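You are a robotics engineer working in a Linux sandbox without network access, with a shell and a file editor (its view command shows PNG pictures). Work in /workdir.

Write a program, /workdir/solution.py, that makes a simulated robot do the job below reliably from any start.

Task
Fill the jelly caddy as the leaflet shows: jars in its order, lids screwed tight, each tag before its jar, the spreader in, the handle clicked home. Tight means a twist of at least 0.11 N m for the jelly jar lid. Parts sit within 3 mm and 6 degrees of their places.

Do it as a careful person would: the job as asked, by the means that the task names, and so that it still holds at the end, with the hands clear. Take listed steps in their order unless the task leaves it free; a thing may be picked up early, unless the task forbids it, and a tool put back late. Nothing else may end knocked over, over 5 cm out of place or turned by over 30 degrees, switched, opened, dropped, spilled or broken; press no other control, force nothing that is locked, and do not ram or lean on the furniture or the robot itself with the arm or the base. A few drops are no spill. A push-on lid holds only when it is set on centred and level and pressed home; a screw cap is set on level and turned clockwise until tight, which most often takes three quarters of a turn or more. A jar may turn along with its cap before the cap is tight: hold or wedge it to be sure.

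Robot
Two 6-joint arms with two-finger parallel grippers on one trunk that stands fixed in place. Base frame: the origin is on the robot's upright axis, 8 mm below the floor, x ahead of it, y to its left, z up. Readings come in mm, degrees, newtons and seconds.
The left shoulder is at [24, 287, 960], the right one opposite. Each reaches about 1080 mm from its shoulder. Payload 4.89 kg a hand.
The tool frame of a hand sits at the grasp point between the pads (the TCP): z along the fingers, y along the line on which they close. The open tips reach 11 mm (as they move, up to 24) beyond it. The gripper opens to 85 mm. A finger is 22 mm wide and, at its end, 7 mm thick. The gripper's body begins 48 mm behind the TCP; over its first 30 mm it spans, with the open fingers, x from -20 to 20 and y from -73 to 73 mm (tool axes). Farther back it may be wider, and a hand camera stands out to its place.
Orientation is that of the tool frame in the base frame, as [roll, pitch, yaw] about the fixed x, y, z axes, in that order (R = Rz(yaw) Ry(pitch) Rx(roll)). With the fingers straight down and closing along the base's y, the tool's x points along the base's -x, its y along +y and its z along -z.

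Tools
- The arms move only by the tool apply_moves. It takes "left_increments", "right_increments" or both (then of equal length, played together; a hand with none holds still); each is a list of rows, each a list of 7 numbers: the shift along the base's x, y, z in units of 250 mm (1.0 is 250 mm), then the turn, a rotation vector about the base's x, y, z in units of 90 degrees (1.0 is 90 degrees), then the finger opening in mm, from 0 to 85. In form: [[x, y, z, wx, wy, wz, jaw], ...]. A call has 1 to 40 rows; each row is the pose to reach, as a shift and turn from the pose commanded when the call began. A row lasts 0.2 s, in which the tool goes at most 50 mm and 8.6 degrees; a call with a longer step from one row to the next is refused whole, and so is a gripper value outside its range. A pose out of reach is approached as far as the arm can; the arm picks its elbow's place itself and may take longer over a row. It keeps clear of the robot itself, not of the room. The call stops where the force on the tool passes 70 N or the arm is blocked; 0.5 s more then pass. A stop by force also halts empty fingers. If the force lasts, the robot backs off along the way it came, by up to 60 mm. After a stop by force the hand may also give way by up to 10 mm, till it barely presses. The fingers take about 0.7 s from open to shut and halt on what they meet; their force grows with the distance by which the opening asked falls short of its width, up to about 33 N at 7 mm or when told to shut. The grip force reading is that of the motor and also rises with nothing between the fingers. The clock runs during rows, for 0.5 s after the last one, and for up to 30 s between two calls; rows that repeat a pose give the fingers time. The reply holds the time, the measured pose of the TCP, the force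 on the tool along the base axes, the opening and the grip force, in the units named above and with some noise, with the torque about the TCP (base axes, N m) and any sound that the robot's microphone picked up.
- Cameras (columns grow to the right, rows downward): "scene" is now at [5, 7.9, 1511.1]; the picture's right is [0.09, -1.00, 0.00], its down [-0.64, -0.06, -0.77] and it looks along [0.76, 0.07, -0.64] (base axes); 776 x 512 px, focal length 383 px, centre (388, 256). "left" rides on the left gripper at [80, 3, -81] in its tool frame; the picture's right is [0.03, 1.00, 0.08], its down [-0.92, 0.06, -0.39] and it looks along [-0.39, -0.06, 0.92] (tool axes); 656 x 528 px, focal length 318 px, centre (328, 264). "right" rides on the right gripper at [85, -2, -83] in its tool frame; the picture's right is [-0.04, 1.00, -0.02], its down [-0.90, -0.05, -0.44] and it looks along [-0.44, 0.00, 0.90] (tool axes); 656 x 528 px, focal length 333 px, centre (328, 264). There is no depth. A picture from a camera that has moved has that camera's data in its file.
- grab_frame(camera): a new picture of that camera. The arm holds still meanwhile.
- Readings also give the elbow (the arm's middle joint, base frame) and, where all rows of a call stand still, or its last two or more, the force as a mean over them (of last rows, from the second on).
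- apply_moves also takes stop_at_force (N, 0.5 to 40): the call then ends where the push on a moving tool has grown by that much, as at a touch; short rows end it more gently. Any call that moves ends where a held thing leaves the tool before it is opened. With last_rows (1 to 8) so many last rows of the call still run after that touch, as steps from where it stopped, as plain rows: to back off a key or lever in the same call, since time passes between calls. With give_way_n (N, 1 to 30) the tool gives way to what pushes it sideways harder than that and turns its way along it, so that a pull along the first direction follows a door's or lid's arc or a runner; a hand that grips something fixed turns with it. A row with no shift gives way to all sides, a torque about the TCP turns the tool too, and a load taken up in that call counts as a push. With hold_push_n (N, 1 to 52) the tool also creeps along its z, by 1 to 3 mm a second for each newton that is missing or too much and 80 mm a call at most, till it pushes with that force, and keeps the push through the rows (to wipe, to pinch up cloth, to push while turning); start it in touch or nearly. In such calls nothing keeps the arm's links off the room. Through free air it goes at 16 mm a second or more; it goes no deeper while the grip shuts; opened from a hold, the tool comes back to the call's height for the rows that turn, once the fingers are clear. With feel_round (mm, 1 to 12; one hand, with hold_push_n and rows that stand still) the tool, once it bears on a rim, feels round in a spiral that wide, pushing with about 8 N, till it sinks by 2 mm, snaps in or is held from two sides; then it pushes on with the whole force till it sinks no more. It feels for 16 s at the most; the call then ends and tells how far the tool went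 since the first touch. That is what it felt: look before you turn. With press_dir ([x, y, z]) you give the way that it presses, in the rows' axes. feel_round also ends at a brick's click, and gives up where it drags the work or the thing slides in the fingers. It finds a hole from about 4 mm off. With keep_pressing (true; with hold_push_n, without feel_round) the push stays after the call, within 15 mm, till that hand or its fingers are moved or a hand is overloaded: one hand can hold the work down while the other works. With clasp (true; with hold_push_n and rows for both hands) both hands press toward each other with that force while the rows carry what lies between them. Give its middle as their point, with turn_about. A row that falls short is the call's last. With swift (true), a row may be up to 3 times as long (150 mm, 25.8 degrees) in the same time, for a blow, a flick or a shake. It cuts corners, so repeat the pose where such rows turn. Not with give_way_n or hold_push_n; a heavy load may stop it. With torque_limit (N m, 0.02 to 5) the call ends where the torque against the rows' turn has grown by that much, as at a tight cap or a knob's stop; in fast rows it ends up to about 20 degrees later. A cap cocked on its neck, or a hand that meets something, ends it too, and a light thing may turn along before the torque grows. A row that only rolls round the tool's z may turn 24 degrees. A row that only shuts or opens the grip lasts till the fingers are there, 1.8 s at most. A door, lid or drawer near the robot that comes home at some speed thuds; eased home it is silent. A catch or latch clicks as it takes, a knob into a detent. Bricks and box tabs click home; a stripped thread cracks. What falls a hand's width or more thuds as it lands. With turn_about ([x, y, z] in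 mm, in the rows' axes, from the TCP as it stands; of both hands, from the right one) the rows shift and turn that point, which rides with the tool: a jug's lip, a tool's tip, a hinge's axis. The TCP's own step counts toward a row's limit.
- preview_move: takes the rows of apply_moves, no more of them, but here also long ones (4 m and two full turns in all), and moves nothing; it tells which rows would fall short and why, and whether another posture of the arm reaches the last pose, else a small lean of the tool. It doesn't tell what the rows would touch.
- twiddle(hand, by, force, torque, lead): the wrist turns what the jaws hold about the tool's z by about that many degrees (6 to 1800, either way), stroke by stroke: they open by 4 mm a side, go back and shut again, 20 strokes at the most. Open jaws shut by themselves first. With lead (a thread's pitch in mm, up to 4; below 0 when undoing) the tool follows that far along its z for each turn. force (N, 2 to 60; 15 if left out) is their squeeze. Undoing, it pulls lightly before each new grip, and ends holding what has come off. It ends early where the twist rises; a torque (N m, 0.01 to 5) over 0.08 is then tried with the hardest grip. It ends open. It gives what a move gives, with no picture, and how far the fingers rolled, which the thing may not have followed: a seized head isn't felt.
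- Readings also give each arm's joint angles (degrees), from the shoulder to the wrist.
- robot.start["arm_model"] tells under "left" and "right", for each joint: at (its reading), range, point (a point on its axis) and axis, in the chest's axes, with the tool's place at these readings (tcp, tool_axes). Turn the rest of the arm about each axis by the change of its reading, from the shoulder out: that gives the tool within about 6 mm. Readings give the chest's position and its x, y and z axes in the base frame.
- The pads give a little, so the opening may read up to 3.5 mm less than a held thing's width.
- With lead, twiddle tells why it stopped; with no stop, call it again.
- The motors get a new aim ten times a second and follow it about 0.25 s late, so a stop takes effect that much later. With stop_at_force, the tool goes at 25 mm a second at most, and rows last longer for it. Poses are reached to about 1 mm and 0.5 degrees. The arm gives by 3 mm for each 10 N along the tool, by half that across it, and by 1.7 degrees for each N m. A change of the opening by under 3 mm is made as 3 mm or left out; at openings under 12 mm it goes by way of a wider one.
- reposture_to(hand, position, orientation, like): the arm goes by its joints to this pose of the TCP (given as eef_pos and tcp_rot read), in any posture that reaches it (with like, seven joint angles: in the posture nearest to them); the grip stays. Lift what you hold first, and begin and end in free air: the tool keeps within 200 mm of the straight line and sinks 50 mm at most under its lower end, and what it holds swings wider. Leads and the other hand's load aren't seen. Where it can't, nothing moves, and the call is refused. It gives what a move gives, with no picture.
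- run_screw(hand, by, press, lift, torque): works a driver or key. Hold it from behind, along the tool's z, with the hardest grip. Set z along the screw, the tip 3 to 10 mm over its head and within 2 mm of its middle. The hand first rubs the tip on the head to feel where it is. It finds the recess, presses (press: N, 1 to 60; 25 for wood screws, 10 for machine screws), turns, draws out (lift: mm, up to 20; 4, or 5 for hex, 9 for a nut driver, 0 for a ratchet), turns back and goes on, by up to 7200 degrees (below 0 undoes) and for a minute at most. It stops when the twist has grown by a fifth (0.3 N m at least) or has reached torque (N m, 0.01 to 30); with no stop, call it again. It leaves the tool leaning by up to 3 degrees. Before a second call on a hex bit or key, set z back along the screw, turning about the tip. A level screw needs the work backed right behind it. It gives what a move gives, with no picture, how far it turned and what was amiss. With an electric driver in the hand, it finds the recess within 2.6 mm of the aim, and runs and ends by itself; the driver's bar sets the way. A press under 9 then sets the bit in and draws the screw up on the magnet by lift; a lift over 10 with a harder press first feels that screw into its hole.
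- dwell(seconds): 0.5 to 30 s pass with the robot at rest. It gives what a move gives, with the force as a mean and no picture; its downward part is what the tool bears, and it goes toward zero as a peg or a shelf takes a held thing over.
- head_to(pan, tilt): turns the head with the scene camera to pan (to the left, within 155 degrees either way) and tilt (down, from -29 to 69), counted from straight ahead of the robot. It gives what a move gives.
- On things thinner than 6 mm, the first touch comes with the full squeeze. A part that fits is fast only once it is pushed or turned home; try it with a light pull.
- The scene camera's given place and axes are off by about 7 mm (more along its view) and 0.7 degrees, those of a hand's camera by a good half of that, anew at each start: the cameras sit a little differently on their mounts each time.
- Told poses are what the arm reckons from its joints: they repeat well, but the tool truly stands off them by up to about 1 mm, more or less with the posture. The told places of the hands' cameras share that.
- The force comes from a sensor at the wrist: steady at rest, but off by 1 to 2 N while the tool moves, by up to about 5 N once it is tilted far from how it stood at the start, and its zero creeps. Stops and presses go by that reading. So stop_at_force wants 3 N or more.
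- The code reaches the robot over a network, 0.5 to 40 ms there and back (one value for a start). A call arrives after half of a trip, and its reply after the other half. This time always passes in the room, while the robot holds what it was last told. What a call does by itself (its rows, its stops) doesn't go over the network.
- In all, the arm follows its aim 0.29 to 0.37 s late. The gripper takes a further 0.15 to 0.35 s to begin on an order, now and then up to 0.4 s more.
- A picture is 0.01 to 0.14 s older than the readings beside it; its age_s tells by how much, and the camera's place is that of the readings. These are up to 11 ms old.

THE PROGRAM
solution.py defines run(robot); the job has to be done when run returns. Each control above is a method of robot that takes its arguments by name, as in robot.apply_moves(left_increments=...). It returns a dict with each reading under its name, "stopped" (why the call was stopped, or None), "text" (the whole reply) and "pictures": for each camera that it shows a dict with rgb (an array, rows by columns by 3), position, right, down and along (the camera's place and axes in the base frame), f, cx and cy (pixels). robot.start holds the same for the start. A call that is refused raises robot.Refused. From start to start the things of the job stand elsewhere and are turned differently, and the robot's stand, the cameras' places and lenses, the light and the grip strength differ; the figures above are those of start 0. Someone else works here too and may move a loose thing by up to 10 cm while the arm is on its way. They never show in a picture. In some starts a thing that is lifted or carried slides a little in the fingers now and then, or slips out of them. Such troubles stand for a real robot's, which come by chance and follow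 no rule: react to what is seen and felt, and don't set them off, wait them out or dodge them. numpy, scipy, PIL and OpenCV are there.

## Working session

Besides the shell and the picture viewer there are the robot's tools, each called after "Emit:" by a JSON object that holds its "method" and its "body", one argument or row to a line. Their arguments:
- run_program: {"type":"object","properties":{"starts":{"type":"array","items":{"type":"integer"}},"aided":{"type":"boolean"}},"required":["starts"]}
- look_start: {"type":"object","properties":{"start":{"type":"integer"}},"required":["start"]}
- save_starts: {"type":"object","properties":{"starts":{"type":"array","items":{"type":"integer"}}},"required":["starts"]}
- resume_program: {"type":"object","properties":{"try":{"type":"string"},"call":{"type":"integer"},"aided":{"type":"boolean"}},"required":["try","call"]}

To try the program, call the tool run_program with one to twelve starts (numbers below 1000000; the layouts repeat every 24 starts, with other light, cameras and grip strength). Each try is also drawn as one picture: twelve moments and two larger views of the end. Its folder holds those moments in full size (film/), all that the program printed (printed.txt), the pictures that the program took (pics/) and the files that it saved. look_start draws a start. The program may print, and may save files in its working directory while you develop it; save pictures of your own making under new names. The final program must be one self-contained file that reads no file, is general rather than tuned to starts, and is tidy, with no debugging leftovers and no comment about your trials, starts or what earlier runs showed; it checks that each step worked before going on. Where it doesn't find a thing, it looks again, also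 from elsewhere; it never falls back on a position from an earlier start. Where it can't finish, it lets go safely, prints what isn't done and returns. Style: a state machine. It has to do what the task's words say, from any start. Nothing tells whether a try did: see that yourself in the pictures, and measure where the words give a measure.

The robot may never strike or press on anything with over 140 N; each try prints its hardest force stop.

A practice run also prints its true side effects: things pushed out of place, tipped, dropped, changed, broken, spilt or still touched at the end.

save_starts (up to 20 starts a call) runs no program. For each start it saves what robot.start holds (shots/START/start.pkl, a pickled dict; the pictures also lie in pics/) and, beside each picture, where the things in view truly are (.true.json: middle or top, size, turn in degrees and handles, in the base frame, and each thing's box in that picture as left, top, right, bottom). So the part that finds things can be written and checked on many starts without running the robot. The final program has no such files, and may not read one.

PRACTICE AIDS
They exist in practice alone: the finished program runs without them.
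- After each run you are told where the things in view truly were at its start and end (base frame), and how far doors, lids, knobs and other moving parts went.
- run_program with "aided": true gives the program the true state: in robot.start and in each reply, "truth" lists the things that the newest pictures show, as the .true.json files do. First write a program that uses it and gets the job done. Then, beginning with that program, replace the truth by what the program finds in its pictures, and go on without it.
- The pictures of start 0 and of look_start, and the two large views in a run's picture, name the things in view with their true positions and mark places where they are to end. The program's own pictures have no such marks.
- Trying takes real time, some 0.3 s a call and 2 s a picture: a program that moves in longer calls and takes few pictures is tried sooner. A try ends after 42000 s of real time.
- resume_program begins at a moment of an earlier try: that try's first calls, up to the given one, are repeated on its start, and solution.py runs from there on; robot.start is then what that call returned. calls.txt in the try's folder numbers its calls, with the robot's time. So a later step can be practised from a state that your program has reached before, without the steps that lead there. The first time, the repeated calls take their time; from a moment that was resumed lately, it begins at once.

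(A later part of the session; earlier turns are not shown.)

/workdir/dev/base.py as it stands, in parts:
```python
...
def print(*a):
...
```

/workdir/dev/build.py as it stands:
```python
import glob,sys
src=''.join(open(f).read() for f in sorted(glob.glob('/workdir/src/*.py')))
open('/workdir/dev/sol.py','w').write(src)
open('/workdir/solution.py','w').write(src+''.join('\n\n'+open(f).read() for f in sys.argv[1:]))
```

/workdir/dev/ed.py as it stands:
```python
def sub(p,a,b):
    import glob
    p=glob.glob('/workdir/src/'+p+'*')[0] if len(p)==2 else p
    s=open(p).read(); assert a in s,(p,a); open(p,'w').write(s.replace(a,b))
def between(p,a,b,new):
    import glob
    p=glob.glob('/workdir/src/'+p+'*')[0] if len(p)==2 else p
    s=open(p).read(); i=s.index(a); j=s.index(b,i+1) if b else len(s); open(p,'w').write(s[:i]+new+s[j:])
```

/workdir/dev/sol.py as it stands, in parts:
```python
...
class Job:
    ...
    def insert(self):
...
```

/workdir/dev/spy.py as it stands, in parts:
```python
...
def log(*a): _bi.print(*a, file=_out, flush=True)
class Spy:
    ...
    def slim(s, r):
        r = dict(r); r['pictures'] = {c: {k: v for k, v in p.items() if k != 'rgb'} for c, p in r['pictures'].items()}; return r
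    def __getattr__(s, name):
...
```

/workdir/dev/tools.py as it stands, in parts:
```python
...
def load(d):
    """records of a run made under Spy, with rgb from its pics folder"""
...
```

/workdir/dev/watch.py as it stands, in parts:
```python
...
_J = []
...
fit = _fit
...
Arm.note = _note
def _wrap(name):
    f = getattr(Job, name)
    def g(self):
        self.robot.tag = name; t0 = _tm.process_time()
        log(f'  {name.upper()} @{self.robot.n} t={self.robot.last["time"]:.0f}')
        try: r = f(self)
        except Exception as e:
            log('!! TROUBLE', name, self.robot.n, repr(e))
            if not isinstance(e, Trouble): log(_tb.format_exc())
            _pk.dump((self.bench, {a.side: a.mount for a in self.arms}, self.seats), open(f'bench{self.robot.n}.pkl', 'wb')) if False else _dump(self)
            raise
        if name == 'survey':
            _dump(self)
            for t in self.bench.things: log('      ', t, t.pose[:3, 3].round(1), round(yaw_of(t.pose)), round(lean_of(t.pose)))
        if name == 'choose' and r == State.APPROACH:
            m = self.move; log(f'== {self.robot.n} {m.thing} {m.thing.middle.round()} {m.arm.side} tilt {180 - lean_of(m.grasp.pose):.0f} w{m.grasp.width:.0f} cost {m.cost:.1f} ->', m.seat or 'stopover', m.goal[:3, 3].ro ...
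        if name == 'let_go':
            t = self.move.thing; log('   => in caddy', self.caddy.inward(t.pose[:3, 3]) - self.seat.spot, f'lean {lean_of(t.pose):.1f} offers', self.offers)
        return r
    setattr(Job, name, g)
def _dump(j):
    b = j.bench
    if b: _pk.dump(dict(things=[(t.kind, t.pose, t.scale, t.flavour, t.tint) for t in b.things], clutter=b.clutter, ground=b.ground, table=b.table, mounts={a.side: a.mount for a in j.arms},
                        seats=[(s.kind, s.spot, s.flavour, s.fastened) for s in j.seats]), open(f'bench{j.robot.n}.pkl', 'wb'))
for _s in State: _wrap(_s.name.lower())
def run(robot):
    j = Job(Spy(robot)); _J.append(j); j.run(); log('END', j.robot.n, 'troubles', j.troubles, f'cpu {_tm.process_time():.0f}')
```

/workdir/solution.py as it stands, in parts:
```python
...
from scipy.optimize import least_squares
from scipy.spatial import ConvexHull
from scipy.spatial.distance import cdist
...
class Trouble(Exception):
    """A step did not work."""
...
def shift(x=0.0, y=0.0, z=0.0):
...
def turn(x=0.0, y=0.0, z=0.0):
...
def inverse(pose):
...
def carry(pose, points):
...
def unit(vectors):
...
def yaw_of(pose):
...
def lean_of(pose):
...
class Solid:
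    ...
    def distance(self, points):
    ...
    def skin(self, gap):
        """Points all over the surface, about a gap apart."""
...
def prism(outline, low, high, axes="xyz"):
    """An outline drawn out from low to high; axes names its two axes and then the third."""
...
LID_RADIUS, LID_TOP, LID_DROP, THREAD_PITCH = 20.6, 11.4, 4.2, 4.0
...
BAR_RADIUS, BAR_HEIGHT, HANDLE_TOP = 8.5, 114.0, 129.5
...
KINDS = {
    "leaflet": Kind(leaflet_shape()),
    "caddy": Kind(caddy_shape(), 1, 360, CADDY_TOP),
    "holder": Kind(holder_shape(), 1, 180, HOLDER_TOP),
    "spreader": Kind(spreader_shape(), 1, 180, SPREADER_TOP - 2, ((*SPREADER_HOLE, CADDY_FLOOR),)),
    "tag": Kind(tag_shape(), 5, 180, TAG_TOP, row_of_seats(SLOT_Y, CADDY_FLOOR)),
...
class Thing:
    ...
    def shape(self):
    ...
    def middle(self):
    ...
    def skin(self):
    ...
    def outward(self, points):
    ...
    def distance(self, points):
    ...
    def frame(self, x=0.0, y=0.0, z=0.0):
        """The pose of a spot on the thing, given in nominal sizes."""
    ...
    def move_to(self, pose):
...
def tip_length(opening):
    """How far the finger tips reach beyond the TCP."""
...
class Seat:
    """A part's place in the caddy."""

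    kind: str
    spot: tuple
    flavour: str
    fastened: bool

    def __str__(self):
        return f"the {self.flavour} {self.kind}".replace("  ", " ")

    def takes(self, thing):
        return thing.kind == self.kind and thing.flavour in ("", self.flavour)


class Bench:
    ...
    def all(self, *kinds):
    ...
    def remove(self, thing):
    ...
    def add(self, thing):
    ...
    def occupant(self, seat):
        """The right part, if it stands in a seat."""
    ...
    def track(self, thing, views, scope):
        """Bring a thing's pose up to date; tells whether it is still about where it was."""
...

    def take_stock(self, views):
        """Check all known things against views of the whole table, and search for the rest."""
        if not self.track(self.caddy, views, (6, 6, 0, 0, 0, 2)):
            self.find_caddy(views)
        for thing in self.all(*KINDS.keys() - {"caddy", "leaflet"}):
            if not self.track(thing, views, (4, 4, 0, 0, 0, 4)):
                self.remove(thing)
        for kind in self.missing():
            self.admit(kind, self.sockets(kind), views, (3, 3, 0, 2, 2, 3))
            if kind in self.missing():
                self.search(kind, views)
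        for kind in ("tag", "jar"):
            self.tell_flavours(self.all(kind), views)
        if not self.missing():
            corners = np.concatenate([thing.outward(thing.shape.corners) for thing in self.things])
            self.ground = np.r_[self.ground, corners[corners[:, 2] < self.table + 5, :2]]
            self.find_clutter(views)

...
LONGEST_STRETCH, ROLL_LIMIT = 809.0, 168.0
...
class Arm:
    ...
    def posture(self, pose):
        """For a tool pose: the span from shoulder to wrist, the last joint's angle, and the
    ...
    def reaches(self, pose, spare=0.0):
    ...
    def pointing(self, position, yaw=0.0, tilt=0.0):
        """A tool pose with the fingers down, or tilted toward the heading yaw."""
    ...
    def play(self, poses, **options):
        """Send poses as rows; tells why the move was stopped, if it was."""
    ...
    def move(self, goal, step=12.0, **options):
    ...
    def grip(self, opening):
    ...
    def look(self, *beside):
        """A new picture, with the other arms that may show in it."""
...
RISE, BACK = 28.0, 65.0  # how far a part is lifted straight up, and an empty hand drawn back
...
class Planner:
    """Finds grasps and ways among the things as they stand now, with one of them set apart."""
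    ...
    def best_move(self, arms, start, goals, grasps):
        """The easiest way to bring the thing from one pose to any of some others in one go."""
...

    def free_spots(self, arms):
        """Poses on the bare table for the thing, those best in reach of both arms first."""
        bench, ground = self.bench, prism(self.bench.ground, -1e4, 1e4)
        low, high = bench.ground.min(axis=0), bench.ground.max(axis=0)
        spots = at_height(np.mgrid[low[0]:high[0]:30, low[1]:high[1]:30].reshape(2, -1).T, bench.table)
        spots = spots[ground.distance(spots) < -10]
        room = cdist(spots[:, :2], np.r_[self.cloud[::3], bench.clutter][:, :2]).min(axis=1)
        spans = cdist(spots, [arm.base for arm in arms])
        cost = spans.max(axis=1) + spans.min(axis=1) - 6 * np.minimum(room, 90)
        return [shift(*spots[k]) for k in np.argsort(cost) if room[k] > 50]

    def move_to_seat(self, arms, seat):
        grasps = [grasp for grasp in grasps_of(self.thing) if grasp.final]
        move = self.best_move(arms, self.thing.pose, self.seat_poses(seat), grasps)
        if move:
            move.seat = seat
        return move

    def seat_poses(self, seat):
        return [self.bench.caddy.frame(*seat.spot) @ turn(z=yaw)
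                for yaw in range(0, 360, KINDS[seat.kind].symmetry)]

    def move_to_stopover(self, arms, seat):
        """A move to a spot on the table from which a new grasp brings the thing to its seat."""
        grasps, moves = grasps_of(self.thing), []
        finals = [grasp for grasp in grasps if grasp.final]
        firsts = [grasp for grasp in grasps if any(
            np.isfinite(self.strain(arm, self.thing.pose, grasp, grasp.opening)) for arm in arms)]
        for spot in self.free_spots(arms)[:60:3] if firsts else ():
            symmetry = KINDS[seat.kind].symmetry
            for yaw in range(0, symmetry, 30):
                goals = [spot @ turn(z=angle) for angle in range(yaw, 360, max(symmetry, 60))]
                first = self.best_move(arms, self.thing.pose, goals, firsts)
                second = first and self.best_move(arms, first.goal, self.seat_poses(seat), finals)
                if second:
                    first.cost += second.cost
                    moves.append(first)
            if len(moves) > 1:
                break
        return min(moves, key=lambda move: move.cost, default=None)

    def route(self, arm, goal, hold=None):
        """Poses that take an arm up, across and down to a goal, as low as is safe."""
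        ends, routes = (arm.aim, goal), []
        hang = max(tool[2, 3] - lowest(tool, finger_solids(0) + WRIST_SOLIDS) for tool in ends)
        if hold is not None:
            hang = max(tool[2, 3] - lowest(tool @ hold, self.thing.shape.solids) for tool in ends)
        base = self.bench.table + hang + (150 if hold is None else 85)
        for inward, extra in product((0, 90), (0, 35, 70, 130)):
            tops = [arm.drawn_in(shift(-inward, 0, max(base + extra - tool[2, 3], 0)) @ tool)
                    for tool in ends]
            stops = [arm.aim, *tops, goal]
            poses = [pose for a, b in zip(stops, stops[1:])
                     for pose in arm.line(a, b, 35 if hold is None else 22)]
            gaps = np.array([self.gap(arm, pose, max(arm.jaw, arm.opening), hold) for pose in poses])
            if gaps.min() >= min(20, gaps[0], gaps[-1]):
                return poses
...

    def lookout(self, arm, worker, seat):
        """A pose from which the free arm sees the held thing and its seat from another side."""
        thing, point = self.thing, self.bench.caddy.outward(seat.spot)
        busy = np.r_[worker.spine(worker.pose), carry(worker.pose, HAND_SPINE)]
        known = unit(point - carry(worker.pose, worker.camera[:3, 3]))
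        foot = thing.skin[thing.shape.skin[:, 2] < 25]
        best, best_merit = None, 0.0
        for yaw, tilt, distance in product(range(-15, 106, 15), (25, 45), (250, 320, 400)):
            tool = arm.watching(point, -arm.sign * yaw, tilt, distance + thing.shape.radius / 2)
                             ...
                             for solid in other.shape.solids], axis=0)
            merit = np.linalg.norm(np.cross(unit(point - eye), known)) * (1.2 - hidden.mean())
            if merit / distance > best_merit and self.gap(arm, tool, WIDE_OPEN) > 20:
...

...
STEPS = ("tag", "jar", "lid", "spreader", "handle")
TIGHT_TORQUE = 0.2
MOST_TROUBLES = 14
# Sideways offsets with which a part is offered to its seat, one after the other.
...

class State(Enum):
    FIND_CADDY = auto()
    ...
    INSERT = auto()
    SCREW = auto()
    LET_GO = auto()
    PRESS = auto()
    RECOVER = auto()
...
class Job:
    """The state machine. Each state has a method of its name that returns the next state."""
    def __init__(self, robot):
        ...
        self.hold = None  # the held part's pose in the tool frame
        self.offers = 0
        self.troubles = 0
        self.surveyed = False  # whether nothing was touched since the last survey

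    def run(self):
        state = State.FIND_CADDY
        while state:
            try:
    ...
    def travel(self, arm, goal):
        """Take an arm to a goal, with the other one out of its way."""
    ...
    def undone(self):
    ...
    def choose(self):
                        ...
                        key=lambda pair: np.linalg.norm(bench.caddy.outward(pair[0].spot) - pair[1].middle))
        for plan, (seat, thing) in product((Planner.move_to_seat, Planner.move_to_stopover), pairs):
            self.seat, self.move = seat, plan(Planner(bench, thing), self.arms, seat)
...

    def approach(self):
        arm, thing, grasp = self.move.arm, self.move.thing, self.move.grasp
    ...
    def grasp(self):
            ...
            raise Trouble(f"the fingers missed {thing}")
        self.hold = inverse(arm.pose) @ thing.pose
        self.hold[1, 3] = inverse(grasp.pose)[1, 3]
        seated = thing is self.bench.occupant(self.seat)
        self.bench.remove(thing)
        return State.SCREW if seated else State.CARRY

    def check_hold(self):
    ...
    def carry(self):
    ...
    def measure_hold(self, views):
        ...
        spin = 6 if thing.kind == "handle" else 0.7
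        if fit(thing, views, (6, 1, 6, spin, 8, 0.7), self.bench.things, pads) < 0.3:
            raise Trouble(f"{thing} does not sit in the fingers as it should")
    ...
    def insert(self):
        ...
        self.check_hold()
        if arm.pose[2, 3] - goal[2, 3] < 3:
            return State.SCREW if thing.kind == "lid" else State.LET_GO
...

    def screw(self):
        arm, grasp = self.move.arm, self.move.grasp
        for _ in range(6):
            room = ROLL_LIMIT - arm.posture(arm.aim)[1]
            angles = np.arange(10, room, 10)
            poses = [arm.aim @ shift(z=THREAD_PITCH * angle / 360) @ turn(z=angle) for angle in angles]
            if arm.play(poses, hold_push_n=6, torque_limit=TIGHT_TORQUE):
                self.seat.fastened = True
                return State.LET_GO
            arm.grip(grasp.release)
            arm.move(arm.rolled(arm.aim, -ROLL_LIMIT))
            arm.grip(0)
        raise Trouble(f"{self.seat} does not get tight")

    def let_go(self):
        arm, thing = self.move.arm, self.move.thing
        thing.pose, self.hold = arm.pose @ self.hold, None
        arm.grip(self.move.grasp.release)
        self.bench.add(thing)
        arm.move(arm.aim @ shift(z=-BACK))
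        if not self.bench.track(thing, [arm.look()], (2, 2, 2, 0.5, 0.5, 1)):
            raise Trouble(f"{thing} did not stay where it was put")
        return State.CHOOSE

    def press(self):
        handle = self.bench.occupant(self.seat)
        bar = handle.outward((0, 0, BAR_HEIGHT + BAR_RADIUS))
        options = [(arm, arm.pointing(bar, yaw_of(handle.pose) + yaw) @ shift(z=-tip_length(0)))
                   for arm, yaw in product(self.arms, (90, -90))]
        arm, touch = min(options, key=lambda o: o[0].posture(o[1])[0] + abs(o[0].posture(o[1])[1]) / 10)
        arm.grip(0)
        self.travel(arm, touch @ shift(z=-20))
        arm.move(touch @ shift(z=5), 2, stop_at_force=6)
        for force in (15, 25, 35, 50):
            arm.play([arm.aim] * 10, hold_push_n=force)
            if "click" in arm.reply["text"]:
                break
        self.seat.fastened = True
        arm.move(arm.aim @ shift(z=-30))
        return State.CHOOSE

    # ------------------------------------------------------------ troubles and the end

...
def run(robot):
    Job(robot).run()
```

```bash
cd /workdir && PYTHONPATH=dev python3 - <<'EOF'
from ed import *
sub('10','from scipy.spatial import ConvexHull','from scipy.spatial import ConvexHull, KDTree')
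between('60','    def free_spots','    def move_to_seat','''    def free_spots(self, arms):
        """Places on the bare table for the thing, the roomiest and handiest first.

        Each is a list of the poses that the thing's symmetry makes the same.
        """
        bench, ground = self.bench, prism(self.bench.ground, -1e4, 1e4)
        obstacles = KDTree(np.r_[self.cloud, bench.clutter][:, :2])
        low, high = bench.ground.min(axis=0), bench.ground.max(axis=0)
        symmetry, places = KINDS[self.thing.kind].symmetry, []
        outline = self.thing.shape.skin[::len(self.thing.shape.skin) // 60 + 1] * self.thing.scale
        for x, y, yaw in product(np.arange(low[0], high[0], 35), np.arange(low[1], high[1], 35),
                                 range(0, symmetry, 30)):
            pose = shift(x, y, bench.table) @ turn(z=yaw)
            points = carry(pose, outline)
            room = obstacles.query(points[:, :2])[0].min()
            if room > 25 and ground.distance(points).max() < 10:
                spans = cdist([pose[:3, 3]], [arm.base for arm in arms])
                places.append((spans.sum() - 6 * min(room, 70), pose))
        return [[pose @ turn(z=yaw) for yaw in range(0, 360, max(symmetry, 60))]
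                for _, pose in sorted(places, key=lambda place: place[0])]

''')
between('60','        for spot in self.free_spots(arms)[:60:3]','    def route','''        for goals in self.free_spots(arms)[:200:5] if firsts else ():
            first = self.best_move(arms, self.thing.pose, goals, firsts)
            second = first and self.best_move(arms, first.goal, self.seat_poses(seat), finals)
            if second:
                first.cost += second.cost
                moves.append(first)
            if len(moves) > 2:
                break
        return min(moves, key=lambda move: move.cost, default=None)

''')
between('60','        known = unit(point','        foot = thing','')
sub('60','(25, 45), (250, 320, 400)','(25, 45, 60), (250, 320, 400)')
sub('60','merit = np.linalg.norm(np.cross(unit(point - eye), known)) * (1.2 - hidden.mean())','merit = (0.1 + abs(unit(point - eye) @ worker.pose[:3, 1])) * (1.4 - hidden.mean())')
sub('60','sees the held thing and its seat from another side.','sees the seat, and how the held thing may have slid.')
sub('45','''    fastened: bool

''','''    fastened: bool
    turned: float = 0.0  # how far a lid has been screwed on

''')
between('70','        for plan, (seat, thing) in product','    def approach','''        plans = list(product((Planner.move_to_seat, Planner.move_to_stopover), pairs))
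        plans += [(Planner.move_to_stopover, pair) for pair in self.in_the_way(pairs[0][1])]
        for plan, (seat, thing) in plans:
            self.seat, self.move = seat, plan(Planner(bench, thing), self.arms, seat)
            if self.move:
                return State.APPROACH
        raise Trouble(f"no grasp brings {seats[0]} to its seat")

    def in_the_way(self, wanted):
        """The loose parts that stand close to a wanted one, each with a seat, the tallest first."""
        seated = [self.bench.occupant(seat) for seat in self.seats]
        near = [part for part in self.bench.all(*STEPS) if part is not wanted and part not in seated
                and cdist(part.skin[:, :2], wanted.skin[:, :2]).min() < 130]
        return [(next(seat for seat in self.undone() if seat.takes(part)), part)
                for part in sorted(near, key=lambda part: -part.middle[2])]

''')
sub('70','''        seated = thing is self.bench.occupant(self.seat)
        self.bench.remove(thing)
        return State.SCREW if seated else State.CARRY''','''        on_its_jar = thing.kind == "lid" and thing is self.bench.occupant(self.seat)
        self.bench.remove(thing)
        return State.SCREW if on_its_jar else State.CARRY''')
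between('70','        if fit(thing, views, (6, 1, 6, spin','        self.hold = inverse(arm.pose) @ thing.pose\n\n    def upright','''        for scope in ((5, 1, 5, spin, 6, 0.7), (14, 1, 14, 3 * spin, 30, 2)):
            thing.pose = arm.pose @ self.hold
            support = fit(thing, views, scope, self.bench.things, pads)
            if support > 0.6:
                break
        if support < 0.3:
            raise Trouble(f"{thing} does not sit in the fingers as it should")
''')
sub('70','if arm.pose[2, 3] - goal[2, 3] < 3:','if arm.pose[2, 3] - goal[2, 3] < 2.2:')
between('70','    def screw','    # ------------------------------------------------------------ troubles','''    def screw(self):
        """Turn the lid in long strokes until it begins to bind."""
        arm = self.move.arm
        while self.seat.turned < MOST_TURN:
            roll, self.idle_twist = arm.posture(arm.aim)[1], arm.torque[2]
            binds = arm.play(thread(arm.aim, ROLL_LIMIT - roll), hold_push_n=5, torque_limit=0.06)
            self.seat.turned += arm.posture(arm.aim)[1] - roll
            self.check_hold()
            if binds and arm.posture(arm.aim)[1] < ROLL_LIMIT - TIGHTENING_TURN:
                return State.TIGHTEN
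            arm.grip(self.move.grasp.release)
            arm.play(thread(arm.aim, -ROLL_LIMIT - arm.posture(arm.aim)[1], pitch=0, step=15))
            arm.grip(0)
        raise Trouble(f"{self.seat} does not take the thread")

    def tighten(self):
        """Turn on in small steps, reading the twist at rest after each."""
        arm = self.move.arm
        for pose in thread(arm.aim, TIGHTENING_TURN, step=2.5):
            arm.play([pose, pose])
            self.seat.turned += 2.5
            if arm.torque[2] - self.idle_twist > TIGHT_TORQUE:
                break
        else:
            return State.SCREW
        if self.seat.turned < LEAST_TURN:
            raise Trouble(f"{self.seat} is cocked")
        self.seat.fastened = True
        return State.LET_GO

    def let_go(self):
        arm, thing = self.move.arm, self.move.thing
        thing.pose, self.hold = self.move.goal, None
        if self.move.seat and thing.kind == "lid":
            thing.pose = thing.frame(z=-THREAD_PITCH)
        arm.grip(self.move.grasp.release)
        self.bench.add(thing)
        arm.move(arm.aim @ shift(z=-BACK))
        if not self.bench.confirm(thing, [arm.look()]):
            raise Trouble(f"{thing} did not stay where it was put")
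        return State.CHOOSE

    def press(self):
        handle = self.bench.occupant(self.seat)
        bar, reach = handle.outward((0, 0, BAR_HEIGHT)), BAR_RADIUS + tip_length(0)
        options = [(arm, arm.pointing(bar, yaw_of(self.caddy.pose) + 90, tilt) @ shift(z=-reach))
                   for tilt, arm in product((0, 10, 20, 30), self.arms)]
        arm, touch = next((o for o in options if o[0].reaches(shift(z=20) @ o[1], 2)), options[-1])
        arm.grip(0)
        self.travel(arm, shift(z=20) @ touch)
        if not arm.move(shift(z=-6) @ touch, 2, stop_at_force=6):
            raise Trouble("the handle is not under the fingers")
        for force in (15, 25, 35, 50):
            arm.play([arm.aim] * 10, hold_push_n=force, press_dir=[0, 0, -1])
        self.seat.fastened = True
        arm.move(shift(z=40) @ arm.aim)
        return State.CHOOSE

''')
sub('70','''TIGHT_TORQUE = 0.2
''','''TIGHT_TORQUE = 0.19
LEAST_TURN, MOST_TURN, TIGHTENING_TURN = 150, 1200, 50
''')
sub('70','''    SCREW = auto()
''','''    SCREW = auto()
    TIGHTEN = auto()
''')
sub('70','''class State(Enum)''','''def thread(tool, angle, pitch=THREAD_PITCH, step=8.0):
    """Tool poses that follow a thread through an angle."""
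    angles = np.linspace(0, angle, int(np.ceil(abs(angle) / step)) + 1)[1:]
    return [tool @ shift(z=pitch * part / 360) @ turn(z=part) for part in angles]


class State(Enum)''')
sub('70','''        self.offers = 0
        self.troubles''','''        self.offers = 0
        self.idle_twist = 0.0  # what the wrist reads when it twists nothing
        self.troubles''')
sub('45','''    def take_stock''','''    def confirm(self, thing, views):
        """Tells whether a thing is seen where it is thought to be."""
        pose = thing.pose
        seen = self.track(thing, views, (2, 2, 2, 0.5, 0.5, 1))
        thing.move_to(pose)
        return seen

    def take_stock''')
sub('70','MOST_TROUBLES = 14','MOST_TROUBLES = 14')
between('dev/watch.py','def _wrap',None,'''def _wrap(name):
    f = getattr(Job, name)
    def g(self):
        self.robot.tag = name; t0 = _tm.process_time()
        log(f'  {name.upper()} @{self.robot.n} t={self.robot.last["time"]:.0f}')
        _dump(self, name)
        try: r = f(self)
        except Exception as e:
            log('!! TROUBLE', name, self.robot.n, repr(e))
            if not isinstance(e, Trouble): log(_tb.format_exc())
            if name in ('survey', 'choose'): self.troubles += _IMPATIENCE
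            raise
        if name == 'survey':
            for t in self.bench.things: log('      ', t, t.pose[:3, 3].round(1), round(yaw_of(t.pose)), round(lean_of(t.pose)))
        if name == 'choose' and r == State.APPROACH:
            m = self.move; log(f'== {self.robot.n} {m.thing} {m.thing.middle.round()} {m.arm.side} tilt {180 - lean_of(m.grasp.pose):.0f} w{m.grasp.width:.0f} cost {m.cost:.1f} ->', m.seat or 'stopover', m.goal[:3, 3].round(), f'{_tm.process_time() - t0:.0f}s')
        if name == 'let_go': log('   => in', self.move.thing, 'offers', self.offers, 'turned', round(self.seat.turned))
        return r
    setattr(Job, name, g)
_IMPATIENCE = 6
import sys as _sys, types as _ty, zlib as _zl, base64 as _b64
_m = _sys.modules['sol'] = _ty.ModuleType('sol')
for _c in (Thing, Bench, Seat, Move, Grasp, Arm, Job, State):
    _c.__module__ = 'sol'; setattr(_m, _c.__name__, _c)
Spy.__reduce__ = lambda s: (int, ())
_sf = open('states.pkl', 'wb')
def _dump(j, name):
    for a in j.arms: a.reply = {k: v for k, v in a.reply.items() if k != 'pictures'}
    _pk.dump((j.robot.n, name, _zl.compress(_pk.dumps(j))), _sf); _sf.flush()
for _s in State: _wrap(_s.name.lower())
_RESUME = None
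def run(robot):
    spy = Spy(robot); state = State.FIND_CADDY
    if _RESUME:
        spy.n, name, blob = _RESUME; j = _pk.loads(_zl.decompress(_b64.b64decode(blob))); state = State[name.upper()]
        j.robot = spy; spy.last = j.arms[0].reply
        for a in j.arms: a.robot = spy
        _patch(j)
    else: j = Job(spy)
    _J.append(j); j.run(state); log('END', j.robot.n, 'troubles', j.troubles, f'cpu {_tm.process_time():.0f}')
''')
sub('70','''    def run(self):
        state = State.FIND_CADDY
''','''    def run(self, state):
''')
sub('70','    Job(robot).run()','    Job(robot).run(State.FIND_CADDY)')
sub('dev/spy.py',"r['pictures'].items()","(r.get('pictures') or {}).items()")
open('dev/resume.py','w').write('''"""resume.py RUN CALL [state] [patch code]: build solution.py to go on from a saved state"""
import pickle,sys,base64,os
def states(run):
    f=open(f'/workdir/runs/{run}/states.pkl','rb'); out=[]
    try:
        while True: out.append(pickle.load(f))
    except EOFError: return out
if __name__=='__main__':
    run,n=sys.argv[1],int(sys.argv[2]); want=sys.argv[3] if len(sys.argv)>3 else None
    S=[s for s in states(run) if s[0]==n]; s=([s for s in S if s[1]==want] or S)[0]
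    os.system('cd /workdir; python3 dev/build.py dev/spy.py dev/watch.py')
    code=sys.argv[4] if len(sys.argv)>4 else 'pass'
    open('/workdir/solution.py','a').write(f'\\n_RESUME={(n,want or s[1],base64.b64encode(s[2]))!r}\\ndef _patch(j):\\n'+''.join('    '+l+'\\n' for l in code.split('\\n')))
    print('resume at',n,want or s[1])
''')
EOF
python3 dev/build.py; export OMP_NUM_THREADS=1; (python3 dev/t15.py 1 5 7 & python3 dev/t15.py 6 11 3; wait)
```

```text
6 tR0:2 tR50:10 tR0:2 tR0:3 tR0:3 jL0:1 jL10:3 jL10:2 jL10:2 jL0:3 lL0:2 lL0:2 lR0:2 lR0:2 hR0*:3 lL0:3 sR0:2 hR0:2 54s
11 tR0:3 tR0:3 tR0:3 tR0:3 tR10:6 jL20:3 jL0:3 jR0:1 jR0:3 jL20:4 lR0:2 lL0:3 lR0:2 lR0:2 hR14*:4 lL40*:12 lR0:5 sR0:3 hR10:2 52s
3 tR0:3 tR0:3 tR0:3 tR0:6 tR0:3 jR0:1 jL0:3 jL30:5 jR10:3 jL20:4 lR0:2 lR0:3 lR0:2 lL30*:5 lL0:2 lR20*:6 lL0:2 sR0:2 hR0:2 92s
1 tR50:10 tR0:3 tR0:3 tR0:3 tR0:3 jL0:2 jL0:3 jL0:2 jL0:3 jL10:3 lR0:2 lL0:2 lL0:3 lR0:2 hL20*:4 lR20*:4 lR0:2 sR0:3 hL0:2 66s
5 tR0:3 tR0:3 tR40:10 tR0:3 tR0:3 jL0:1 jL0:3 jR0:2 jL0:3 jR10:3 lR0:2 lR0:3 lL0:3 lL0:2 hR20*:5 lR30*:6 lR0:3 sR0:3 hR10:2 75s
7 tR0:3 tR0:3 tR0:3 tR0:3 tR0:6 jL20:2 jR0:1 jR10:3 jL20:4 jL50*:14 jL0:3 lL0:3 lR0:2 lL0:4 lR0:2 lR10*:4 lR0:2 sR0:3 hR20:3 84s
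```

```bash
cd /workdir && PYTHONPATH=dev python3 - <<'EOF'
from ed import *
sub('70','''< 2.2:
''','''< 2.2:
            self.seat.turned = 0.0
''')
EOF
python3 dev/build.py dev/spy.py dev/watch.py; cd /tmp && python3 -c "
import sys; sys.path.insert(0,'/workdir'); import solution"; python3 -m pyflakes /workdir/dev/sol.py 2>&1 | head
```

```text
python3.13: No module named pyflakes
```

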